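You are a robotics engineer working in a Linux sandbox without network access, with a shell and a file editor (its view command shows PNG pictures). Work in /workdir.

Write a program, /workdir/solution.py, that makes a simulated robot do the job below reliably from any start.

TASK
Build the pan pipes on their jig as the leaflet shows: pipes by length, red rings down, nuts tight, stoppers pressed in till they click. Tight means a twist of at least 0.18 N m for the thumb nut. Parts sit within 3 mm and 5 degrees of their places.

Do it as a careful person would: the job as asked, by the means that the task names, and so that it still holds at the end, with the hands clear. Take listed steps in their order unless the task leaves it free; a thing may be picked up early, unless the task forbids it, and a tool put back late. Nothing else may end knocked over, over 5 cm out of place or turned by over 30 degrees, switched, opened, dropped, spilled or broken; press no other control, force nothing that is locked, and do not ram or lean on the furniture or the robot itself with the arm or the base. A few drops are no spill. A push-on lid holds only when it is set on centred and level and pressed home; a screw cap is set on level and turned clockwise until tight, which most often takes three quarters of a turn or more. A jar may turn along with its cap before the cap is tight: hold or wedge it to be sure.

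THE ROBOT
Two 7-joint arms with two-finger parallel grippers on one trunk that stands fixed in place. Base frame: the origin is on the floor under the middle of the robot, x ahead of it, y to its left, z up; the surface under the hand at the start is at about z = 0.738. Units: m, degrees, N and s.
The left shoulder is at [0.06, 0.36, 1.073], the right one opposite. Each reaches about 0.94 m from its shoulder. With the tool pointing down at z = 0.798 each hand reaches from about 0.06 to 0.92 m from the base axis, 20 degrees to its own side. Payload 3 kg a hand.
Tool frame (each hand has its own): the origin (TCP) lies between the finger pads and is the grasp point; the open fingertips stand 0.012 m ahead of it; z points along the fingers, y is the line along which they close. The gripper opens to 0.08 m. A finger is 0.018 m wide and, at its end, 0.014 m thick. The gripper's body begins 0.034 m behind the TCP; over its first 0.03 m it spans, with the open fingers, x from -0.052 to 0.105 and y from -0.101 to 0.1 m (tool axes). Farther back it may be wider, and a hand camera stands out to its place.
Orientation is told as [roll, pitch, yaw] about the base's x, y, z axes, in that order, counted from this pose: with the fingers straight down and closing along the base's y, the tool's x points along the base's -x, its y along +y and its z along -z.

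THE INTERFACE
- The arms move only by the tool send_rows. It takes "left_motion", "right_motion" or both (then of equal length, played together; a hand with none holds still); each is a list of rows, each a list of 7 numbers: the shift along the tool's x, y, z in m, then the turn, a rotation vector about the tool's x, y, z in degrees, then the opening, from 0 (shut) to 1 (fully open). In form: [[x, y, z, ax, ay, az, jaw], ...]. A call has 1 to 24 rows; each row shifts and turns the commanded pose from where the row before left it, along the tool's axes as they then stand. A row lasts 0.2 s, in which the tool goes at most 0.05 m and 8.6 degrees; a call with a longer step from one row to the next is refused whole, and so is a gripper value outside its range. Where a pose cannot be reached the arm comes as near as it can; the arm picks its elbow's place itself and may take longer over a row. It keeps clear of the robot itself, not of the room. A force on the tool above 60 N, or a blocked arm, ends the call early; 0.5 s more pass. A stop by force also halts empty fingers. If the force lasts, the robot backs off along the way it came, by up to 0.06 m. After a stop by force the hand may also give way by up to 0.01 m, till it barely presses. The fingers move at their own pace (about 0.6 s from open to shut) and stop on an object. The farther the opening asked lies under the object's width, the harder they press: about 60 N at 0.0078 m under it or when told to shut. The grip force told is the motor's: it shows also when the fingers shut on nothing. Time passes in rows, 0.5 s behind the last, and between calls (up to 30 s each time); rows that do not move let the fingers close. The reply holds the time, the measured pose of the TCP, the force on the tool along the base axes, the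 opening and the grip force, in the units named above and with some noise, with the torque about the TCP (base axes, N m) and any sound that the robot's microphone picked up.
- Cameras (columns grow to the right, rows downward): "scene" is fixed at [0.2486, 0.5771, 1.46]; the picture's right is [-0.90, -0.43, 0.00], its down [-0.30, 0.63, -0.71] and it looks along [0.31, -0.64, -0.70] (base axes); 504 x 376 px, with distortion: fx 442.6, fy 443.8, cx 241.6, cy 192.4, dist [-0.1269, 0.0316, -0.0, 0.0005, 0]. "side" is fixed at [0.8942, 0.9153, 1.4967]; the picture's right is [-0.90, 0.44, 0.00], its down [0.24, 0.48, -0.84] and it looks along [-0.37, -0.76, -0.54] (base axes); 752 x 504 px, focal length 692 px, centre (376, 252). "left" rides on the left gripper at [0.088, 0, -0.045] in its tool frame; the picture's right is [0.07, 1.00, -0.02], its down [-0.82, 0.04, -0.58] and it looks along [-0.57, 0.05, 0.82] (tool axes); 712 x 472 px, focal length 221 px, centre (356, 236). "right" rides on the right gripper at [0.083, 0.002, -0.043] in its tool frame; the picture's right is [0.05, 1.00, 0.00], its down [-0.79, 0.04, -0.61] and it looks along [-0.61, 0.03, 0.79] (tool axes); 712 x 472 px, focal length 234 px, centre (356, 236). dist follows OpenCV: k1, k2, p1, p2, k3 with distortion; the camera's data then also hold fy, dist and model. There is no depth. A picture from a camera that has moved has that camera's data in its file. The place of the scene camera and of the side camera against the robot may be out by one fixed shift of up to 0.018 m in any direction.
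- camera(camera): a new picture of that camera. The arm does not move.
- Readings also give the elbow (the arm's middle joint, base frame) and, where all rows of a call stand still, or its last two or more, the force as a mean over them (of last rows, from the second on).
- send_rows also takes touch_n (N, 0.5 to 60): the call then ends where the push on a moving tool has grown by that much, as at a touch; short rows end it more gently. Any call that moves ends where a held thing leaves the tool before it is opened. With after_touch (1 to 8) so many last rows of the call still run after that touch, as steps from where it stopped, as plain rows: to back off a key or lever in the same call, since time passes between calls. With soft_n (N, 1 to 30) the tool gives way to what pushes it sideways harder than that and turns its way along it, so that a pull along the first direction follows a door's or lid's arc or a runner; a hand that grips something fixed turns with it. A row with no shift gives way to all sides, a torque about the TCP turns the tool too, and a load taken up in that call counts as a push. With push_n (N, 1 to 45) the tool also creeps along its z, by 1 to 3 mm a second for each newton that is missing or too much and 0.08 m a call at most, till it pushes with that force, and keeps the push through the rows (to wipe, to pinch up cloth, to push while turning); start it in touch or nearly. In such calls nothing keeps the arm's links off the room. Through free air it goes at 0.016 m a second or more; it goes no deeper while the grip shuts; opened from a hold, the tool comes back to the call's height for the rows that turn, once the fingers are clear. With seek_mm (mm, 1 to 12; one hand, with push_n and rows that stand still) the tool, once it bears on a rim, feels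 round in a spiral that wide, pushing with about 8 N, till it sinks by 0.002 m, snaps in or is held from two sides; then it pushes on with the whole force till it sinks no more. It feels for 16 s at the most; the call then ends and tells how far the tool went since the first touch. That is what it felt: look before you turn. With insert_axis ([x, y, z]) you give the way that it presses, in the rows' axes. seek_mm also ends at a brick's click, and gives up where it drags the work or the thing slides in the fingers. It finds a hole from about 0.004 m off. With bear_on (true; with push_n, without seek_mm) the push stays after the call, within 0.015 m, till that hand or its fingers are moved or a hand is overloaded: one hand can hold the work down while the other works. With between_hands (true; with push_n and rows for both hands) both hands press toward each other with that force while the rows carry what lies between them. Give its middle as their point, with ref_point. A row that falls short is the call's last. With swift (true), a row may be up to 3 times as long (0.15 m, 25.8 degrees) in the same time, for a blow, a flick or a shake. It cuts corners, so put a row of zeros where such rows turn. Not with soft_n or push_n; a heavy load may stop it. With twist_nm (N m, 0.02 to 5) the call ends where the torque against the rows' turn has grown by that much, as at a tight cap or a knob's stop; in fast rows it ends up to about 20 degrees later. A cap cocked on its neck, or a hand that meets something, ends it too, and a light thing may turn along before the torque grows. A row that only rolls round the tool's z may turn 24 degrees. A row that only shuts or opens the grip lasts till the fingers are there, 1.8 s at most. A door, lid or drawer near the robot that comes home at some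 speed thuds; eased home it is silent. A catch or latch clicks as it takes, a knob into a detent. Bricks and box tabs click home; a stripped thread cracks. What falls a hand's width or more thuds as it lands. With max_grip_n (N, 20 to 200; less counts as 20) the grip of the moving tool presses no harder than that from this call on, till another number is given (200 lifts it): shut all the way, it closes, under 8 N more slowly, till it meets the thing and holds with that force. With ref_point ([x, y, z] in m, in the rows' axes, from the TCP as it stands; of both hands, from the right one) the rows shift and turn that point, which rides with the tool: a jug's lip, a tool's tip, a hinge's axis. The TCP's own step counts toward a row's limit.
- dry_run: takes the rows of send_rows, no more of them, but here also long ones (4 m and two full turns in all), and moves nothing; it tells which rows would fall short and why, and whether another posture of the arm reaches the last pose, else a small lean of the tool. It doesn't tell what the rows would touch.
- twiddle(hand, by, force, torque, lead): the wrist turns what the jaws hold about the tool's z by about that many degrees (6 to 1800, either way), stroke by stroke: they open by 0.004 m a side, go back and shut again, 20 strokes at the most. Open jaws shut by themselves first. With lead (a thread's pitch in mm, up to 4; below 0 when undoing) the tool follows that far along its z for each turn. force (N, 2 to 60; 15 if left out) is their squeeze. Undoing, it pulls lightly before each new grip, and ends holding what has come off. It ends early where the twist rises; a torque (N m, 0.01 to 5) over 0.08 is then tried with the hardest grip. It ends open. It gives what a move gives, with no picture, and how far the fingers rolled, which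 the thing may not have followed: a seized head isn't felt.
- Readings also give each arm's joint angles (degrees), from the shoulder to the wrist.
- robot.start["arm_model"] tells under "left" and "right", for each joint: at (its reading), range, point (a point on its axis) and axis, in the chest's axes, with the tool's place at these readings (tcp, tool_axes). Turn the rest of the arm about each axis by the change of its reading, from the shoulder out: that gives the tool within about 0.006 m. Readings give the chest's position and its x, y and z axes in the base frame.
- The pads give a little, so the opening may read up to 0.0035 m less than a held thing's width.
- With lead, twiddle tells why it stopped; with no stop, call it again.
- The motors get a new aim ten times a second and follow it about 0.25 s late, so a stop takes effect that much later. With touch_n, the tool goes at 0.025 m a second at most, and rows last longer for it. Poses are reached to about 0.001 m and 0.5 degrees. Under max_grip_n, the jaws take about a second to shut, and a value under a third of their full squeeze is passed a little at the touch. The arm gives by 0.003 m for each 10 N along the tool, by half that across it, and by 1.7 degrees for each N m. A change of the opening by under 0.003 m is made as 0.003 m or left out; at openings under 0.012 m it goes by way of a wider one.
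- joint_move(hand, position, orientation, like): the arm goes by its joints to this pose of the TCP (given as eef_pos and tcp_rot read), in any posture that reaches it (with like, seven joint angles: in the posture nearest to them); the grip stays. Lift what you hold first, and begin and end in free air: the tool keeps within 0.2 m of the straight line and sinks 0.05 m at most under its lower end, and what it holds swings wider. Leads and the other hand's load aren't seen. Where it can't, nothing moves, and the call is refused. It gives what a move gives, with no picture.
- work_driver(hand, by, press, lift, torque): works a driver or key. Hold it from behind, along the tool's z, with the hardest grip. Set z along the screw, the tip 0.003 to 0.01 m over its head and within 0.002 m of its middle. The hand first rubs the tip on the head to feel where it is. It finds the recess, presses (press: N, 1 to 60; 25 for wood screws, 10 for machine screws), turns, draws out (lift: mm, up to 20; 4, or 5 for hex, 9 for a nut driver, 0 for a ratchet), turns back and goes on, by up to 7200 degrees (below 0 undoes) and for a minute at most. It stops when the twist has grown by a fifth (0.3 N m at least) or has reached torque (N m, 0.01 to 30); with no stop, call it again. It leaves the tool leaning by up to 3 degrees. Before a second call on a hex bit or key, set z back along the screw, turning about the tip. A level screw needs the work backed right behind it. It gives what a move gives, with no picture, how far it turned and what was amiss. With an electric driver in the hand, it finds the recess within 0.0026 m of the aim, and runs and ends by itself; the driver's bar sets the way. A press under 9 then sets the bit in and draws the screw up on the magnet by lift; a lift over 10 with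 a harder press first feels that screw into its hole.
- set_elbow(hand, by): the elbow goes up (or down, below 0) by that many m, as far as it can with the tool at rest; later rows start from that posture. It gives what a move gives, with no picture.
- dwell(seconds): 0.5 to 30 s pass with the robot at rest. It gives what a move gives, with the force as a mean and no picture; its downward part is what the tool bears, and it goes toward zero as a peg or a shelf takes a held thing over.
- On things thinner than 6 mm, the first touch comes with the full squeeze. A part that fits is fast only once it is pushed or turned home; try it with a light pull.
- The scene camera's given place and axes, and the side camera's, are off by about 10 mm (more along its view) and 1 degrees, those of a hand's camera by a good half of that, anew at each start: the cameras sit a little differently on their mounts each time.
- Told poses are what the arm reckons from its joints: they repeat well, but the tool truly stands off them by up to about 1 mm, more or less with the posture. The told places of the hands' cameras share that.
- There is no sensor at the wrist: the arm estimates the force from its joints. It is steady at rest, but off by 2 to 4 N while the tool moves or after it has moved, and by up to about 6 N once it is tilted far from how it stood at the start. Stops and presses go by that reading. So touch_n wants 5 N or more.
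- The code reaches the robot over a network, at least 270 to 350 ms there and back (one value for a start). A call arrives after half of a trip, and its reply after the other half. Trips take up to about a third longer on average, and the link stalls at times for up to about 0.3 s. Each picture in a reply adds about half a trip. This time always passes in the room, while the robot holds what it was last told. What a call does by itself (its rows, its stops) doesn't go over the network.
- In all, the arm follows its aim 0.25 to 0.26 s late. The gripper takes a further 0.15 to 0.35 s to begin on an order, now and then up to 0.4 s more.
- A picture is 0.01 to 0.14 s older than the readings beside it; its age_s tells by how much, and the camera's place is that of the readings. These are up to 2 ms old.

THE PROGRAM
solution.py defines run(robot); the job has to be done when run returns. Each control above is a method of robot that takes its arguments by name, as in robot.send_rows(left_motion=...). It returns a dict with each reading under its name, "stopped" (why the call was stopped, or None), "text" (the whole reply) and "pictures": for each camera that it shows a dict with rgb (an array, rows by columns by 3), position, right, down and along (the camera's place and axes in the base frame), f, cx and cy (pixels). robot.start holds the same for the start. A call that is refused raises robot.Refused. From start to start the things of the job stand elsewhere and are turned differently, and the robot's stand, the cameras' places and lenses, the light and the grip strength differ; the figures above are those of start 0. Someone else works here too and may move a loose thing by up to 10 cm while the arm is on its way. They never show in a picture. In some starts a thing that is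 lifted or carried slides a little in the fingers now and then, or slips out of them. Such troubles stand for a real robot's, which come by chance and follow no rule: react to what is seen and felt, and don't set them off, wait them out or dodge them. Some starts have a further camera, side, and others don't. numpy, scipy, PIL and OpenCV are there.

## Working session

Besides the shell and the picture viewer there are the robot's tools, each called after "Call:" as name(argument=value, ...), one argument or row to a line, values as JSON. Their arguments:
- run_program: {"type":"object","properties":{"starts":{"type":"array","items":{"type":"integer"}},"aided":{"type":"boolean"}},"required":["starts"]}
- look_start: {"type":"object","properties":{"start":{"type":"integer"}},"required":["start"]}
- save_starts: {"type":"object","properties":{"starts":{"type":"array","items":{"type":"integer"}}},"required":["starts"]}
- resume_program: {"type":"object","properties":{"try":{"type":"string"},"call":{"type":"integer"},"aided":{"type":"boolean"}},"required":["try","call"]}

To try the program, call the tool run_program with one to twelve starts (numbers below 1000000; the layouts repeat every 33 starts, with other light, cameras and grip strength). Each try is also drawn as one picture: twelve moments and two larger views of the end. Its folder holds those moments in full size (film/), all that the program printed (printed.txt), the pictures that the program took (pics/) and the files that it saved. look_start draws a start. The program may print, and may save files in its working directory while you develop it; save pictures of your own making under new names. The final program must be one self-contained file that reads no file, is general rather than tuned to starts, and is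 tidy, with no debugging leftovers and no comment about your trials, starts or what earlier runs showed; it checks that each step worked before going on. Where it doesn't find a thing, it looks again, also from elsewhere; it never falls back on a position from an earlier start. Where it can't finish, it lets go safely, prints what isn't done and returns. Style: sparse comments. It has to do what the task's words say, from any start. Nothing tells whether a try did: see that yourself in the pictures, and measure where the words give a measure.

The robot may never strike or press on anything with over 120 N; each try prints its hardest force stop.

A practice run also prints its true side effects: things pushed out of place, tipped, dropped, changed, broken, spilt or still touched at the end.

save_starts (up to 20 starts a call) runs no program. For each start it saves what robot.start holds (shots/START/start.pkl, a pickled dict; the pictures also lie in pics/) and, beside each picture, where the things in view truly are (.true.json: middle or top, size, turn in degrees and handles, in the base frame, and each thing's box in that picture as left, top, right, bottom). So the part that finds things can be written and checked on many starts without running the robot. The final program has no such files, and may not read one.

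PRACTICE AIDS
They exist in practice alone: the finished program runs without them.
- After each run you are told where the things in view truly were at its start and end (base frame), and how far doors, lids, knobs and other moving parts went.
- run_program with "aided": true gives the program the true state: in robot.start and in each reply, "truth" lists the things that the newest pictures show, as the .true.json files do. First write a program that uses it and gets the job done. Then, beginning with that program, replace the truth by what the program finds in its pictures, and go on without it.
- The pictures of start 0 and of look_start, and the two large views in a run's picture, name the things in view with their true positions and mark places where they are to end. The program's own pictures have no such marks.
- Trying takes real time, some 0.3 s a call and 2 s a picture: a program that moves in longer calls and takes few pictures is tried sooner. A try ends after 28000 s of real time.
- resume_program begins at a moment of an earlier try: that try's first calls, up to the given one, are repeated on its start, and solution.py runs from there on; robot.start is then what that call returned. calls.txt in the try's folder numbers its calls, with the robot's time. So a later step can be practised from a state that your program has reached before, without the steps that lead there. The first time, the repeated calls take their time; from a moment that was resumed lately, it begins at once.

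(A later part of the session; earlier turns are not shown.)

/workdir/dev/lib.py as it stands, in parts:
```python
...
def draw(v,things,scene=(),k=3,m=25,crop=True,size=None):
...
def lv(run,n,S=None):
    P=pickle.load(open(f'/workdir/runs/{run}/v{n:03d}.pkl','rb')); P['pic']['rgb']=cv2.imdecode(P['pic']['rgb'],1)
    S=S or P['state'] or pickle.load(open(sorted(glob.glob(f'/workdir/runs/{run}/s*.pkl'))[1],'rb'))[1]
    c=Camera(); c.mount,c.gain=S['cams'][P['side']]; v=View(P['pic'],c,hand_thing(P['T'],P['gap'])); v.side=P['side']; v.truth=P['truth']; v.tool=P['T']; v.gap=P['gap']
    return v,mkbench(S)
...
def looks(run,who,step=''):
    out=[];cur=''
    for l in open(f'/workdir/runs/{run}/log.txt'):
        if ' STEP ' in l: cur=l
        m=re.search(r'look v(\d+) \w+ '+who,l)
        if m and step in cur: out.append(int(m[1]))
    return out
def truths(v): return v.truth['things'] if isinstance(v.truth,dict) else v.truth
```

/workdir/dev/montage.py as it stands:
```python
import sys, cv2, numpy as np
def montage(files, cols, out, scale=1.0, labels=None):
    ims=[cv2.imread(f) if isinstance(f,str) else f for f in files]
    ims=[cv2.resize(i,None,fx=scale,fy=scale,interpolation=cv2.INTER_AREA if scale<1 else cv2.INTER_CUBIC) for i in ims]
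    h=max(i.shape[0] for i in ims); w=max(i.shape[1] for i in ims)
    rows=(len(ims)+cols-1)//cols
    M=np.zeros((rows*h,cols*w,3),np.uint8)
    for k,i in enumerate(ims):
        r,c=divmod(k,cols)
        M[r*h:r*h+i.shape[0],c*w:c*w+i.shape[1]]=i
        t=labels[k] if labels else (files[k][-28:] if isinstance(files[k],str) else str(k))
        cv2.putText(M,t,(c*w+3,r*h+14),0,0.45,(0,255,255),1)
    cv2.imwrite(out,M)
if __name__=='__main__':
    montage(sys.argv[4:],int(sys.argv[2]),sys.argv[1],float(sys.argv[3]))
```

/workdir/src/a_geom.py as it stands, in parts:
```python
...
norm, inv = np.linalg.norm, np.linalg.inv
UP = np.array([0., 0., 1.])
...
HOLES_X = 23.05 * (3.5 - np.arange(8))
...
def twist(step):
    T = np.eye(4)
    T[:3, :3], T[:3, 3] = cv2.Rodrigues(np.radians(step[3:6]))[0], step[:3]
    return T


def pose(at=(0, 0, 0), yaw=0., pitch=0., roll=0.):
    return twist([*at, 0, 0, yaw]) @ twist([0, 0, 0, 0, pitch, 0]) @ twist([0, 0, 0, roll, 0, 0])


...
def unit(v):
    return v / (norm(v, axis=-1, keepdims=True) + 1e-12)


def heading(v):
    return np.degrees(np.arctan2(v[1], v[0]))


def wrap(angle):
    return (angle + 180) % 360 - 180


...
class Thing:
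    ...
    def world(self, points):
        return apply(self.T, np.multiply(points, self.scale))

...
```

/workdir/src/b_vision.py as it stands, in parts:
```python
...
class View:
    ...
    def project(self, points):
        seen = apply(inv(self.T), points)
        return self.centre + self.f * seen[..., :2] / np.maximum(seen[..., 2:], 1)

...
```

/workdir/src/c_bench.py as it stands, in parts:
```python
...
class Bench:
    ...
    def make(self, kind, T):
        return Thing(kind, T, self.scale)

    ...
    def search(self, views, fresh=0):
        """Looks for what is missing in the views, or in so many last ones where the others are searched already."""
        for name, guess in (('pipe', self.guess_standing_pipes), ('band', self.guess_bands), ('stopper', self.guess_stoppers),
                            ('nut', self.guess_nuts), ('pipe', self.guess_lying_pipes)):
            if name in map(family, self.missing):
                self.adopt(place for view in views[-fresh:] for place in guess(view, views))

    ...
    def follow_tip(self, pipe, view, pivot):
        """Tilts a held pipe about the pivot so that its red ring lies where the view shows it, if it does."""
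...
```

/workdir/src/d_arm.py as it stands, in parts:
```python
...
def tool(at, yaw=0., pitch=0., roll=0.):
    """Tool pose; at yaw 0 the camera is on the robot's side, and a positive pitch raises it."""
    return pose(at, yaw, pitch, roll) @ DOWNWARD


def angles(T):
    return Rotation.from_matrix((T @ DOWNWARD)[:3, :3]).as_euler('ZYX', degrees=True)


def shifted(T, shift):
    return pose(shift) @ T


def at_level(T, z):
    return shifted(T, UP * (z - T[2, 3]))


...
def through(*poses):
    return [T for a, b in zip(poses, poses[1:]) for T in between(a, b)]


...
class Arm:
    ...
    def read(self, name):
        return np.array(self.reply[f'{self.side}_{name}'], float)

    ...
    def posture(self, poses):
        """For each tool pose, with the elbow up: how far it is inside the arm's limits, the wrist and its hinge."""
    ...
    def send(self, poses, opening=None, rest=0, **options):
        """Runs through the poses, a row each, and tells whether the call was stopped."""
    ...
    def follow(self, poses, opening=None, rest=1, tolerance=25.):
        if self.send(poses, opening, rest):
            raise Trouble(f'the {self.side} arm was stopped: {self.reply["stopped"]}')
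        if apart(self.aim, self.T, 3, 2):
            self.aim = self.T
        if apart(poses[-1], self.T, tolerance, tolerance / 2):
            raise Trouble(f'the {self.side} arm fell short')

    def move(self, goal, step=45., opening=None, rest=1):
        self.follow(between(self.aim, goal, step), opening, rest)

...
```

```bash
cd /workdir/dev && cat > t23.py <<'E'
from lib import *
def at(run,c): return [int(re.search(r'look v(\d+)',l)[1]) for l in open(f'/workdir/runs/{run}/log.txt') if f'#{c} ' in l and 'look v' in l][0]
if __name__=='__main__':
  ims=[]
  for c in (601,603):
    n=at('014_start10',c); v,b=lv('014_start10',n); _,b2=lv('014_start10',n+1)
    t=b.held[0]
    for x in b2.built[1:3]: print((inv(b2.built[2].T)@x.T)[:3,3])
    im=draw(v,[t]+b2.built[1:3],b2.things,k=4,crop=False); u=v.project(b.jig.world([HOLES_X[5],0,70]))*4; u=np.array(im.shape[1::-1])-u.astype(int)
    ims.append(im[max(u[1]-260,0):u[1]+260,max(u[0]-240,0):u[0]+240])
  montage(ims,2,'/tmp/m.png')
E
OMP_NUM_THREADS=1 python3 t23.py
```

```text
[  0.11   0.36 -33.96]
[-0.  0.  0.]
[  0.11   0.36 -33.96]
[-0.  0.  0.]
```

View /tmp/m.png

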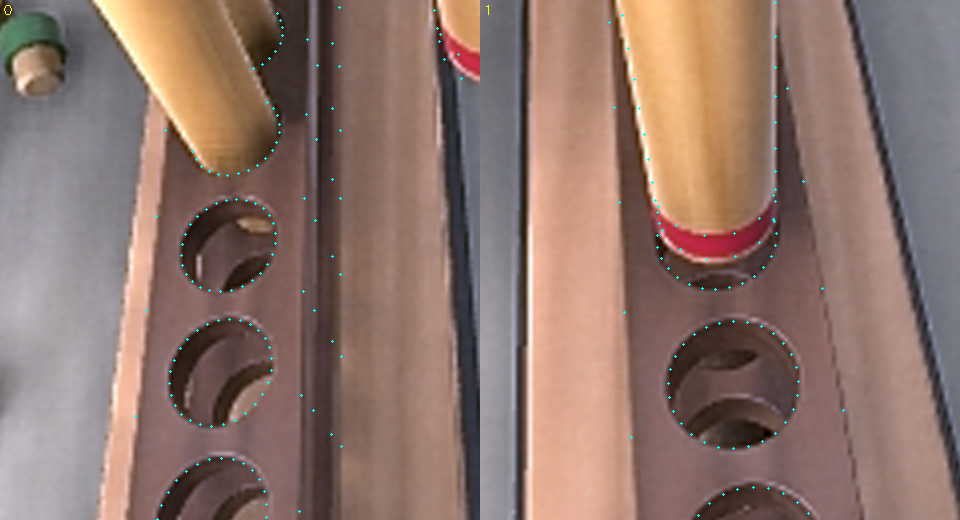

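```bash
cd /workdir/dev && cat > t24.py <<'E'
from lib import *
for run in sorted(glob.glob('/workdir/runs/'+sys.argv[1]+'_*')):
  run=os.path.basename(run); D={}
  for i in range(1,9):
    L=looks(run,'follow_load',f'fit the pipe {i}')
    if len(L)<2: continue
    v,b=lv(run,L[0]); v2,b2=lv(run,L[1]); _,b3=lv(run,L[1]+1)
    if b.held[0].kind!=f'pipe {i}': continue
    def err(t,v): return min((t.middle-np.array(x['centre'])*1000 for x in truths(v) if 'centre' in x),key=norm)
    R=pose(yaw=angles(v.tool)[0])[:3,:3]
    p=b.make(b.held[0].kind,b.held[0].T); b.follow_tip(p,v,v.tool[:3,3])
    g0,g1=inv(v.tool)@b.held[0].T,inv(v2.tool)@b2.held[0].T
    D.setdefault(v.side,[]).append(np.r_[err(b.held[0],v)@R,err(b2.held[0],v2)@R,err(b3.built[2],v2)@R,((p.T-b.held[0].T)[:3,3]@R)[:2],(v.tool[:3,:3]@(g1-g0)[:3,3]@R)[0]])
  for s,a in D.items():
    a=np.array(a); m,sd=a.mean(0).round(1),a.std(0).round(1)
    print(run[4:],s[0],len(a),'prior',m[:3],sd[0],'post',m[3:6],sd[3],'band',m[6:9],'tiponly',m[9:11],sd[9],'tip',m[11],sd[11])
E
OMP_NUM_THREADS=1 python3 t24.py 014; OMP_NUM_THREADS=1 python3 t24.py 012 | grep start8
```

```text
start0 l 1 prior [-0.6 -0.3  0.4] 0.0 post [-0.7 -0.7 -0.3] 0.0 band [-1.  -0.6  0.3] tiponly [0.2 0. ] 0.0 tip 0.2 0.0
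start0 r 5 prior [-0.2  0.5  0.1] 1.5 post [ 0.6  0.4 -0.2] 0.6 band [ 0.8  0.3 -0.5] tiponly [1.2 0.1] 1.2 tip 1.2 1.3
start1 r 4 prior [-1.1  0.  -0.4] 1.1 post [ 0.2  0.2 -1. ] 0.4 band [ 0.2  0.3 -1.2] tiponly [1.6 0.2] 1.2 tip 1.8 1.3
start1 l 4 prior [ 1.   0.1 -0.9] 0.3 post [ 1.3  0.1 -0. ] 0.4 band [ 1.7 -0.3 -0.8] tiponly [0.6 0.1] 0.4 tip 0.4 0.4
start10 r 6 prior [-2.4 -0.  -0.5] 1.1 post [-2.  -0.1 -0.5] 0.6 band [-1.2  0.5 -1.4] tiponly [ 1.7 -0.1] 1.5 tip 1.8 1.5
start14 l 4 prior [ 1.5  0.3 -0.5] 0.4 post [ 1.3 -0.4 -0.5] 0.3 band [ 1.3 -0.6 -0.5] tiponly [ 0.3 -0.9] 0.7 tip 0.3 0.6
start14 r 4 prior [ 0.3  0.2 -0.6] 0.4 post [ 0.4 -0.1 -0.5] 0.8 band [ 0.1 -0.1 -0.2] tiponly [1.  0.1] 0.3 tip 0.8 0.3
start17 r 6 prior [-0.1 -0.2 -1.3] 0.3 post [ 0.3  0.2 -1.2] 0.6 band [ 0.6 -0.1 -1.8] tiponly [0.8 0.2] 0.6 tip 0.6 0.6
start17 l 2 prior [ 0.8  0.4 -1.5] 0.1 post [ 0.4 -0.1 -0.4] 0.1 band [ 0.8  0.3 -1.4] tiponly [ 0.4 -0.9] 0.4 tip 0.4 0.1
start3 r 8 prior [ 0.3 -0.4  0.4] 0.4 post [-0.2 -0.1  0.3] 0.3 band [ 0.2 -0.2  0.2] tiponly [0.6 0.2] 0.7 tip 0.5 0.7Traceback (most recent call last):
  File "/workdir/dev/t24.py", line 7, in <module>
    v,b=lv(run,L[0]); v2,b2=lv(run,L[1]); _,b3=lv(run,L[1]+1)
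                                               ~~^^^^^^^^^^^^
  File "/workdir/dev/lib.py", line 58, in lv
    P=pickle.load(open(f'/workdir/runs/{run}/v{n:03d}.pkl','rb')); P['pic']['rgb']=cv2.imdecode(P['pic']['rgb'],1)
                  ~~~~^^^^^^^^^^^^^^^^^^^^^^^^^^^^^^^^^^^^^^^^^^
FileNotFoundError: [Errno 2] No such file or directory: '/workdir/runs/012_start1/v092.pkl'
```

```bash
cd /workdir/dev && cat ../src/a_geom.py ../src/b_vision.py ../src/d_arm.py > /workdir/solution.py; cat >> /workdir/solution.py <<'E'


def run(robot):
    np.set_printoptions(precision=1, suppress=True, linewidth=200)
    arm, left = Arm(robot, 'right'), Arm(robot, 'left')
    left.move(at_level(left.aim, 1110)); left.move(tool([335, 450, 1110]))
    arm.move(at_level(arm.aim, 1090)); g = tool([600, -60, 1060], 80); arm.move(g)
    e = lambda g: np.r_[(arm.T - g)[:3, 3], wrap(angles(arm.T) - angles(g))]
    print('at', e(g))
    o = []
    for i in range(9): arm.send([shifted(arm.aim, [.25, 0, 0])], rest=1); o.append(e(g)[0])
    print('x', np.array(o)); o = []
    for i in range(9): arm.send([arm.aim @ pose(pitch=.12)], rest=1); o.append(e(g)[4])
    print('p', np.array(o))
    rnd = np.random.default_rng(0)
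    for i in range(5):
        h = g @ twist(rnd.normal(size=6) * [1, 1, 1, .4, .4, .4])
        arm.send([shifted(h, 3 * UP) @ pose(yaw=2), h], rest=1); a = e(h)
        arm.send([shifted(h, -1.4 * k * UP) for k in range(1, 8)], touch_n=20); print('detour', a, e(arm.aim))
    def swing():
        _, w, _ = arm.posture(arm.T); ax = unit(w[0] - arm.shoulder); el = arm.read('elbow') * 1000 - arm.shoulder
        return round(heading([el @ unit(UP - ax * ax[2]), el @ unit(np.cross(UP, ax))]))
    def show(t): print(t, arm.reply['time'], swing(), arm.read('joint angles').round(), np.abs(e(arm.aim)).max().round(1))
    for g in (tool([480, -300, 1060], -60, 45), tool([620, -100, 1060], 85, -48), tool([450, -150, 1060], 160, 45), tool([520, -330, 1060], 0, 0)):
        arm.move(g); show('moved')
        arm.reply = robot.set_elbow(hand='right', by=.2); show(' elbow')
    print(arm.reply['text'][:300])
    arm.move(tool([620, -100, 1110], 85, -48)); show('moved')
    arm.reply = robot.joint_move(hand='right', position=[.335, -.45, 1.11], orientation=[0, 0, 0], like=[-18, -50, 0, 156, 0, 75, -18]); arm.aim = tool([335, -450, 1110]); show('jm')
    print(arm.reply['text'][:200])
E
```

```text
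(no output)
```

Call:
run_program(
  starts=[14],
  aided=true,
)

```text
start 14: the program ran to its end; ended at 77 s after 42 calls; force stops 0; side effects: none; picture: runs/016_start14/film.png
truly, at the start (base frame, m): post band middle [0.532, 0.143, 0.787], turned -95.0 degrees; plain band middle [0.504, -0.183, 0.765], turned -95.0 degrees; cane pipe middle [0.663, 0.259, 0.85], turned 53.0 degrees; cane pipe middle [0.77, 0.21, 0.839], turned -82.0 degrees; cane pipe middle [0.733, 0.278, 0.831], turned -30.0 degrees; cane pipe middle [0.683, -0.358, 0.818], turned -18.0 degrees; cane pipe middle [0.653, -0.282, 0.811], turned -143.0 degrees; cane pipe middle [0.725, -0.294, 0.801], turned -74.0 degrees; cane pipe middle [0.671, 0.211, 0.796], turned 145.0 degrees; cane pipe middle [0.615, -0.356, 0.791], turned 56.0 degrees; thumb nut middle [0.622, 0.242, 0.758], turned -4.0 degrees; thumb nut middle [0.605, -0.315, 0.758], turned -22.0 degrees; pipe stopper middle [0.584, 0.154, 0.76], turned 122.0 degrees; pipe stopper middle [0.586, 0.103, 0.763], turned -66.0 degrees; pipe stopper middle [0.597, 0.044, 0.763], turned -107.0 degrees; pipe stopper middle [0.575, 0.014, 0.76], turned -118.0 degrees
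truly, at the end (base frame, m): post band middle [0.532, 0.143, 0.787], turned -95.0 degrees; plain band middle [0.504, -0.183, 0.765], turned -95.0 degrees; cane pipe middle [0.663, 0.259, 0.85], turned 53.0 degrees; cane pipe middle [0.77, 0.21, 0.839], turned -82.0 degrees; cane pipe middle [0.733, 0.278, 0.831], turned -30.0 degrees; cane pipe middle [0.683, -0.358, 0.818], turned -18.0 degrees; cane pipe middle [0.653, -0.282, 0.811], turned -143.0 degrees; cane pipe middle [0.725, -0.294, 0.801], turned -74.0 degrees; cane pipe middle [0.671, 0.211, 0.796], turned 145.0 degrees; cane pipe middle [0.615, -0.356, 0.791], turned 56.0 degrees; thumb nut middle [0.622, 0.242, 0.758], turned -4.0 degrees; thumb nut middle [0.605, -0.315, 0.758], turned -22.0 degrees; pipe stopper middle [0.584, 0.154, 0.76], turned 122.0 degrees; pipe stopper middle [0.586, 0.103, 0.763], turned -66.0 degrees; pipe stopper middle [0.597, 0.044, 0.763], turned -107.0 degrees; pipe stopper middle [0.575, 0.014, 0.76], turned -118.0 degrees
at [-0.2  0.2 -0.7 -0.1  0.   0. ]
x [0.9 0.8 0.8 0.8 0.8 1.6 1.6 1.6 1.6]
p [0.  0.  0.5 0.5 0.5 0.5 1.  1.  1. ]
detour [-0.1 -0.9 -0.3 -0.1  0.   0.1] [ 0.1 -0.5  0.3 -0.1  0.   0.1]
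detour [-0.4 -0.8  0.4 -0.1  0.  -0. ] [ 0.3  0.1  0.4 -0.1  0.  -0. ]
detour [-0.5  0.  -0.6  0.2 -0.1  0.1] [-0.4  0.2  0.5  0.2 -0.1  0.1]
detour [-0.2  0.   0.6 -0.1 -0.   0. ] [-0.3  0.  -0.3 -0.1 -0.   0. ]
detour [-0.7 -0.4  0.5 -0.  -0.1  0.1] [ 0.1 -0.1 -0.4 -0.  -0.1  0.1]
moved 51.6 -2 [  9.  -5. -16. 128.  33.  88.  42.] 0.3
 elbow 52.7 -1 [  9.  -5. -16. 128.  33.  88.  42.] 0.3
moved 58.1 1 [  25.    8.   -9.  118.   62.   53. -108.] 0.7
 elbow 59.2 1 [  25.    7.   -9.  118.   62.   53. -108.] 0.9
moved 63.2 1 [ 34. -25.   2. 154. -62.  41. -78.] 0.4
 elbow 64.3 1 [ 34. -25.   2. 154. -62.  41. -78.] 0.3
moved 69.5 -2 [ 13. -14.  -9. 136.  -3.  58.   6.] 0.6
 elbow 70.5 -2 [ 13. -14.  -9. 136.  -3.  58.   6.] 0.6
time: 70.5
left_eef_pos: [0.3348, 0.45, 1.1099]
left_tcp_rot: [0.0, 0.0, 0.0]
left_ft_force: [0.0, -0.7, 1.7]
left_ft_torque: [0.11, 0.03, -0.01]
left_finger_gap: 0.08
left_grasp_force: 0.1
left_joint angles: [-9.5, -50.8, -7.0, 155.6, -5.6, 75.1, -12.5]
left_elbow: [-0.1321, 0.3381, 1.3359]
right_e
moved 74.0 2 [  36.    4.  -21.  116.   58.   57. -102.] 0.7
jm 76.9 0 [-18. -50.  -0. 156.  -0.  75. -18.] 0.2
time: 76.9
left_eef_pos: [0.3347, 0.4501, 1.1099]
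left_tcp_rot: [0.0, 0.0, 0.0]
left_ft_force: [-0.1, 2.4, 1.5]
left_ft_torque: [-0.32, 0.0, -0.01]
left_finger_gap: 0.08
left_grasp_force: 0.1
left_joi
```

```bash
cd /workdir/dev && for r in 14 10 17 3 1; do echo $r; grep SWING ../runs/014_start$r/log.txt | awk '{k=int(substr($2,2)/45); if(k!=p) print; p=k}' | sed -E 's/^ *[0-9.]+ //; s/SWING //; s/\.//g; s/ +/ /g' | tr '\n' ';' | cut -c1-520; echo; done; ./lf 014_start17 686 696 230 | grep -E "PLAN| \. |TROU"; grep -E "#(69[0-9]) .*reach" ../runs/014_start17/log.txt | head -1 | cut -c100-460
cat ../src/a_geom.py ../src/b_vision.py ../src/d_arm.py > /workdir/solution.py; cat >> /workdir/solution.py <<'E'


def run(robot):
    np.set_printoptions(precision=2, suppress=True, linewidth=200)
    arm, left = Arm(robot, 'right'), Arm(robot, 'left')
    left.move(at_level(left.aim, 1110)); left.move(tool([335, 450, 1110]))
    arm.move(at_level(arm.aim, 1090))
    e = lambda: np.r_[(arm.T - arm.aim)[:3, 3], wrap(angles(arm.T) - angles(arm.aim))]
    rnd = np.random.default_rng(0); E = []
    for i in range(16):
        g = tool([rnd.uniform(520, 720), rnd.uniform(-150, 50), 1060], rnd.uniform(0, 100))
        arm.follow(through(arm.aim, shifted(g, 30 * UP), g), rest=2); o = [e()]
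        h = g @ twist(rnd.normal(size=6) * [1, 1, 0, .4, .4, .4])
        arm.send([shifted(h, -1.4 * k * UP) for k in range(1, 5)]); o.append(e())
        for _ in range(2):
            arm.send([shifted(arm.aim, -1.4 * k * UP) for k in range(1, 5)], touch_n=20); o.append(e())
        arm.send([shifted(arm.aim, -2.2 * k * UP) for k in range(1, 4)], touch_n=20); o.append(e())
        E.append(o)
    E = np.array(E); print('rms', np.sqrt((E ** 2).mean(0))); print('diff', np.sqrt((np.diff(E, axis=1) ** 2).mean(0))[:, :3])
E
```

```text
14
#389 -32 [-23 33 59 104 -18 48 -47];#410 -31 [-26 33 59 107 -17 47 -49];#469 35 [-86 -36 115 114 40 56 14];#524 40 [-125 -49 127 96 38 103 -10];#594 40 [-95 -44 121 108 47 56 -41];#637 26 [-126 -40 138 100 84 62 -117];#676 62 [-82 -74 126 92 4 19 -98];#723 63 [-116 -65 108 98 51 113 -21];#776 68 [-114 -70 104 98 54 116 -23];#812 67 [-104 -69 104 94 70 75 -98];

10
#67 72 [ -53 -76 82 174 80 77 -122];#97 78 [-76 -78 68 142 44 115 -47];#137 36 [ -85 -35 82 149 48 49 -191];#222 54 [-82 -50 100 98 51 78 -98];#232 37 [ -36 -49 55 167 47 57 -174];#378 54 [ -92 -50 101 90 49 81 -115];#409 52 [ -86 -46 86 110 47 79 -104];#455 46 [-57 -46 66 139 61 72 -99];#497 29 [ -85 -27 89 126 52 60 -101];#600 27 [-88 -25 93 127 30 56 -90];#664 28 [-104 -26 102 115 22 92 -12];#678 34 [-70 -42 50 152 14 85 -40];#721 37 [-103 -36 111 101 35 99 -2];

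17
#120 27 [ 6 36 45 116 -36 43 44];#138 27 [ 4 39 40 96 -29 56 70];#257 -31 [ 10 47 40 82 -32 62 -134];#423 37 [-65 -38 115 111 40 40 1];#456 27 [-106 -35 131 104 54 54 -92];#496 28 [-87 -28 115 114 30 57 -78];#642 56 [-72 -56 106 114 63 64 -25];#683 -28 [ 88 52 -34 102 -50 21 -64];

3
#470 -25 [ -33 28 60 121 43 27 -100];#503 50 [-109 -50 108 121 40 99 -24];#566 28 [ 78 38 -48 133 -68 17 -39];#600 33 [ 79 33 -57 150 71 29 25];#637 -27 [ 148 -31 -132 140 -54 28 -7];#681 -31 [ 164 -36 -124 118 -55 52 113];

1
#104 -27 [ 3 52 31 70 -27 65 -134];#391 -31 [ 5 44 42 69 -36 61 27];#412 -48 [ -8 50 61 77 -30 65 -47];#727 26 [-120 -38 138 84 45 66 -88];#767 42 [-123 -47 121 92 43 66 -12];#813 -26 [ 45 36 -42 114 36 44 -19];#870 58 [-92 -67 113 97 115 75 71];#903 82 [-86 -83 95 99 84 84 -9];#954 75 [-99 -79 102 78 76 81 8];#998 68 [-118 -72 110 56 64 85 -70];#1042 65 [-117 -70 112 63 63 81 -88];#1087 68 [-115 -73 108 66 67 81 -92];#1127 46 [-116 -53 117 98 97 86 -122];#1170 74 [-97 -81 107 94 82 72 7];#1220 36 [-22 45 46 120 -5

#687 . l 2 [ 464.2 -199. 779.9] [-178.7, 44.9, 0.2] F [0.8, -1.9, 0.0] gap 15.2 33.0 
#688 . l 11 {'touch_n': 6} [ 464.1 -199.1 765.1] [-178.7, 45.0, 0.2] F [-0.1, 0.3, 3.4] gap 15.2 33.4 
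#689 . l 2 [ 464. -199.1 765.1] [-178.7, 44.9, 0.2] F [0.2, -0.9, -0.7] gap 22.2 0.0 
#690 . l 5 [ 463.8 -199.1 794.5] [-178.7, 44.9, 0.2] F [0.1, -1.7, -1.0] gap 22.2 0.0 
#690 PLAN 0s ('right', 'stopper', 0, 'cost 10', 'at', [-225.0, 46.0, 8.0], '[476.6 -198.8 765.3 | 1.1 45.0 -0.0]', 'open 28.2', 'build', '[608.7 28.0 909.6 | 91.1 -48.0 -0.0]')
#691 . l 24 [ 463.3 -199.2 1092.6] [-178.7, 44.9, 0.2] F [0.5, -1.4, -0.7] gap 22.2 0.1 ['left : row 11 (row 11: the arm would meet the other arm; short by 0.017 m and 0.0 degrees)']
#691 TROUBLE Trouble('the left arm fell short') 
#692 . r 4 [ 336.8 -450.6 1107.7] [0.5, 0.1, 0.4] F [-0.7, 0.2, -0.8] gap 0.0 0.1 
#693 . l 4 [ 463.4 -199.4 1092.4] [-178.7, 44.9, 0.2] F [0.7, -1.7, -0.9] gap 22.2 0.1 
#693 PLAN 0s ('right', 'stopper', 0, 'cost 10', 'at', [-225.0, 46.0, 8.0], '[476.6 -198.8 765.3 | 1.1 45.0 -0.0]', 'open 28.2', 'build', '[608.7 28.0 909.6 | 91.1 -48.0 -0.0]')
#694 . l 24 [ 463.3 -199.4 1092.3] [-178.7, 44.9, 0.2] F [0.5, -1.8, -1.0] gap 22.2 0.0 ['left : row 1 (row 1: the arm would meet the other arm; short by 0.017 m and 0.0 degrees)']
#694 TROUBLE Trouble('the left arm fell short') 
#695 . r 4 [ 336.8 -450.6 1107.7] [0.5, 0.1, 0.4] F [-0.8, 0.2, -0.9] gap 0.0 0.1 
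#696 . l 4 [ 463.3 -199.4 1092.4] [-178.7, 44.9, 0.2] F [0.5, -1.5, -0.9] gap 22.2 0.1 
#696 PLAN 0s ('right', 'stopper', 0, 'cost 16', 'at', [-225.0, 46.0, 8.0], '[476.6 -198.8 765.3 | 1.1 50.0 -0.0]', 'open 28.2', 'build', '[610.8 28.3 909.6 | 106.1 -43.0 -0.0]')
.2 0.1   ['left hand out of reach, approached as far as the arm can: row 11 (row 11: the arm would meet the other arm; short by 0.017 m and 0.0 degrees)']
```

Call:
run_program(
  starts=[14],
  aided=true,
)

```text
start 14: the program ran to its end; ended at 142 s after 83 calls; force stops 0; side effects: none; picture: runs/017_start14/film.png
truly, at the start (base frame, m): post band middle [0.532, 0.143, 0.787], turned -95.0 degrees; plain band middle [0.504, -0.183, 0.765], turned -95.0 degrees; cane pipe middle [0.663, 0.259, 0.85], turned 53.0 degrees; cane pipe middle [0.77, 0.21, 0.839], turned -82.0 degrees; cane pipe middle [0.733, 0.278, 0.831], turned -30.0 degrees; cane pipe middle [0.683, -0.358, 0.818], turned -18.0 degrees; cane pipe middle [0.653, -0.282, 0.811], turned -143.0 degrees; cane pipe middle [0.725, -0.294, 0.801], turned -74.0 degrees; cane pipe middle [0.671, 0.211, 0.796], turned 145.0 degrees; cane pipe middle [0.615, -0.356, 0.791], turned 56.0 degrees; thumb nut middle [0.622, 0.242, 0.758], turned -4.0 degrees; thumb nut middle [0.605, -0.315, 0.758], turned -22.0 degrees; pipe stopper middle [0.584, 0.154, 0.76], turned 122.0 degrees; pipe stopper middle [0.586, 0.103, 0.763], turned -66.0 degrees; pipe stopper middle [0.597, 0.044, 0.763], turned -107.0 degrees; pipe stopper middle [0.575, 0.014, 0.76], turned -118.0 degrees
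truly, at the end (base frame, m): post band middle [0.532, 0.143, 0.787], turned -95.0 degrees; plain band middle [0.504, -0.183, 0.765], turned -95.0 degrees; cane pipe middle [0.663, 0.259, 0.85], turned 53.0 degrees; cane pipe middle [0.77, 0.21, 0.839], turned -82.0 degrees; cane pipe middle [0.733, 0.278, 0.831], turned -30.0 degrees; cane pipe middle [0.683, -0.358, 0.818], turned -18.0 degrees; cane pipe middle [0.653, -0.282, 0.811], turned -143.0 degrees; cane pipe middle [0.725, -0.294, 0.801], turned -74.0 degrees; cane pipe middle [0.671, 0.211, 0.796], turned 145.0 degrees; cane pipe middle [0.615, -0.356, 0.791], turned 56.0 degrees; thumb nut middle [0.622, 0.242, 0.758], turned -4.0 degrees; thumb nut middle [0.605, -0.315, 0.758], turned -22.0 degrees; pipe stopper middle [0.584, 0.154, 0.76], turned 122.0 degrees; pipe stopper middle [0.586, 0.103, 0.763], turned -66.0 degrees; pipe stopper middle [0.597, 0.044, 0.763], turned -107.0 degrees; pipe stopper middle [0.575, 0.014, 0.76], turned -118.0 degrees
rms [[0.48 0.38 0.34 0.12 0.11 0.12]
 [0.32 0.41 0.45 0.16 0.16 0.15]
 [0.38 0.33 0.35 0.16 0.15 0.13]
 [0.36 0.38 0.42 0.16 0.15 0.13]
 [0.37 0.41 0.28 0.16 0.15 0.13]]
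diff [[0.34 0.33 0.36]
 [0.25 0.23 0.46]
 [0.25 0.17 0.48]
 [0.23 0.39 0.38]]
```

```bash
cd /workdir; wc -l src/*; cat src/d_arm.py
```

```text
  210 src/a_geom.py
  245 src/b_vision.py
  221 src/c_bench.py
  196 src/d_arm.py
  227 src/e_plan.py
  400 src/f_job.py
  100 src/z_debug.py
 1599 total
DOWNWARD = np.diag([-1., 1., -1., 1.])


class Trouble(Exception):
    """A step did not go as planned."""


class NoWay(Trouble):
    """There is no free way to a pose; nothing has moved."""


def tool(at, yaw=0., pitch=0., roll=0.):
    """Tool pose; at yaw 0 the camera is on the robot's side, and a positive pitch raises it."""
    return pose(at, yaw, pitch, roll) @ DOWNWARD


def angles(T):
    return Rotation.from_matrix((T @ DOWNWARD)[:3, :3]).as_euler('ZYX', degrees=True)


def shifted(T, shift):
    return pose(shift) @ T


def at_level(T, z):
    return shifted(T, UP * (z - T[2, 3]))


def between(a, b, step=45., turn=8.2, long_way=False):
    """Evenly spaced tool poses from a (left out) to b."""
    start, change = angles(a), wrap(angles(b) - angles(a))
    change[0] -= long_way * np.copysign(360, change[0])
    shift = b[:3, 3] - a[:3, 3]
    n = int(max(norm(shift) / step, norm(change) / turn)) + 1
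    return [tool(a[:3, 3] + shift * i / n, *(start + change * i / n)) for i in range(1, n + 1)]


def through(*poses):
    return [T for a, b in zip(poses, poses[1:]) for T in between(a, b)]


def parking(rings, arm):
    return tool([335, 450 * arm.sign, rings.T[2, 3] + 360])


class Arm:
    def __init__(self, robot, side):
        self.robot, self.side, self.sign = robot, side, 1 if side == 'left' else -1
        self.shoulder = np.array([60., 360. * self.sign, 1073.])
        self.camera, self.reply = Camera(), robot.start
        self.aim, self.opening = self.T, self.gap
        self.load, self.grasp, self.snapped = None, None, False

    def read(self, name):
        return np.array(self.reply[f'{self.side}_{name}'], float)

    @property
    def T(self):
        return tool(self.read('eef_pos') * 1000, *self.read('tcp_rot')[::-1])

    @property
    def gap(self):
        return float(self.read('finger_gap')) * 1000

    def posture(self, poses):
        """For each tool pose, with the elbow up: how far it is inside the arm's limits, the wrist and its hinge."""
        poses = np.reshape(poses, (-1, 4, 4))
        x, z = poses[:, :3, 0], poses[:, :3, 2]
        flange = poses[:, :3, 3] - 207 * z - self.shoulder
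        forearm = unit(unit(flange * [1, 1, 0]) - UP)
        for _ in range(7):
            offset = unit(forearm - z * (forearm * z).sum(1, keepdims=True))
            wrist = flange - 88 * offset
            span, out = norm(wrist, axis=1), unit(wrist * [1, 1, 0])
            bend = np.arccos(np.clip((span ** 2 + 392.8 ** 2 - 326.6 ** 2) / (2 * 392.8 * span), -1, 1))
            rise = np.maximum(np.arcsin(wrist[:, 2] / span) - bend - np.radians(12.1), -1.5)[:, None]
            forearm = out * np.cos(rise) + UP * np.sin(rise)
        hinge = unit(np.cross(forearm, z))
        fifth = np.degrees(np.arccos(np.clip((hinge * np.cross(UP, out)).sum(1), -1, 1)))
        sixth = np.degrees(np.arccos(np.clip((forearm * z).sum(1), -1, 1)))
        seventh = heading([-(offset * x).sum(1), (np.cross(offset, x) * z).sum(1)])
        slack = np.min([(709 - span) / 2, (span - 165) / 5, 105 - fifth, 145 - sixth,
                        154 - np.abs(wrap(seventh + 45 * self.sign))], 0)
        return slack, wrist + self.shoulder, hinge

    def within_reach(self, T):
        """The pose, drawn toward the shoulder as far as the arm's length needs."""
        while norm(self.posture(T)[1] - self.shoulder) > 695:
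            T = shifted(T, unit((self.shoulder - T[:3, 3]) * [1, 1, 0]) * 4)
        return T

    def raised(self, T, level):
        """The pose, raised toward that level as far as the arm reaches."""
        poses = [at_level(T, z) for z in np.arange(level, T[2, 3], -10)] + [T]
        return next((high for high, slack in zip(poses, self.posture(poses)[0]) if slack > -1), T)

    def send(self, poses, opening=None, rest=0, **options):
        """Runs through the poses, a row each, and tells whether the call was stopped."""
        self.opening = self.opening if opening is None else opening
        poses = [self.aim, *poses]
        poses += poses[-1:] * rest
        rows = []
        for a, b in zip(poses, poses[1:]):
            step = inv(a) @ b
            turn = Rotation.from_matrix(step[:3, :3]).as_rotvec(degrees=True)
            rows.append(np.round([*step[:3, 3] / 1000, *turn, min(self.opening / 80, 1)], 7).tolist())
        self.aim = poses[-1]
        for i in range(0, len(rows), 24):
            self.reply = self.robot.send_rows(**{f'{self.side}_motion': rows[i:i + 24]}, **options)
            self.snapped |= any(sound in str(self.reply.get('heard')) for sound in ('snap', 'click'))
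            if self.reply['stopped'] or i + 24 < len(rows) and apart(poses[i + 24], self.T, 15, 8):
                self.aim = self.T
                break
        if self.load:
            self.load.T = self.T @ self.grasp
            if self.gap < 8:
                raise Trouble(f'the {self.load.kind} slipped out of the fingers')
        return bool(self.reply['stopped'])

    def follow(self, poses, opening=None, rest=1, tolerance=25.):
        if self.send(poses, opening, rest):
            raise Trouble(f'the {self.side} arm was stopped: {self.reply["stopped"]}')
        if apart(self.aim, self.T, 3, 2):
            self.aim = self.T
        if apart(poses[-1], self.T, tolerance, tolerance / 2):
            raise Trouble(f'the {self.side} arm fell short')

    def move(self, goal, step=45., opening=None, rest=1):
        self.follow(between(self.aim, goal, step), opening, rest)

    def settle(self, goal, tolerance=.3):
        """Moves to a near goal and takes out what the joints' friction leaves."""
        for _ in range(3):
            if np.abs(apply(self.T, 100 * np.eye(4, 3)) - apply(goal, 100 * np.eye(4, 3))).max() < tolerance:
                break
            self.follow(between(self.aim, self.aim @ inv(self.T) @ goal, 10), tolerance=4)

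    def rise(self, height):
        self.move(shifted(self.aim, UP * height), 8, rest=0)

    def descend(self, goal, beyond=0., forces=(6, 8)):
        """Goes down to the goal's level, or that far beyond, unless it touches something; tells how far above it ends."""
        for force in forces:
            depth, marks = self.height_over(goal) + beyond, [0.]
            while marks[-1] < depth:
                marks.append(min(marks[-1] + (4 if 5 < marks[-1] < depth - 10 else 1.4), depth))
            touched = self.send([shifted(self.aim, -UP * mark) for mark in marks[1:]], touch_n=force)
            if not touched or self.height_over(goal) < 2:
                break
        return self.height_over(goal)

    def height_over(self, goal):
        return self.T[2, 3] - goal[2, 3]

    def rub(self, radius):
        """Presses lightly and circles, so that a load that rests on the rim of its seat drops in."""
        low, shares = shifted(self.aim, -3 * UP), np.linspace(0, 1, 45)
        spiral = around(shares * 7 * np.pi) * radius * np.minimum(.3 + shares, 1)[:, None]
        self.send([shifted(low, shift) @ pose(yaw=.5 * np.sin(share * 4 * np.pi)) for shift, share in zip(spiral, shares)]
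                  + [low], rest=1)
        self.aim = self.T

    def push(self, floor):
        """Presses ever harder until something snaps or the tool sinks under the floor, and tells the level that it reached."""
        start = self.T
        for force in (15, 25, 35, 45):
            self.send([shifted(self.aim, (start - self.T)[:3, 3] * [1, 1, 0])], rest=5, push_n=force)
            if self.snapped or self.T[2, 3] < floor:
                break
        else:
            self.send([shifted(self.aim, -3.5 * UP)], rest=3)
        level = self.T[2, 3]
        self.send(between(self.aim, shifted(self.aim, 50 * UP), 8), rest=1)
        self.aim = self.T
        return level

    def roll(self, angle, step, **options):
        """Turns the tool clockwise about its own z and tells whether it was stopped."""
        count = int(abs(angle) / step) + 1
        return self.send([self.aim @ pose(yaw=angle * (i + 1) / count) for i in range(count)], **options)

    def wrench(self, angle):
        """Turns what stands between the open fingers with a hard grip, and tells the torque that ends as they open again."""
        opening = self.opening
        self.jaws(0, max_grip_n=55)
        self.roll(angle, 3.1, rest=1)
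        held = self.read('ft_torque')[2]
        self.jaws(opening)
        return held - self.read('ft_torque')[2]

    def jaws(self, opening, rest=0, **options):
        self.send([], opening, rest + 1, **options)

    def look(self):
        picture = self.robot.camera(camera=self.side)['pictures'][self.side]
        return View(picture, self.camera, hand_thing(self.T, self.gap))
```

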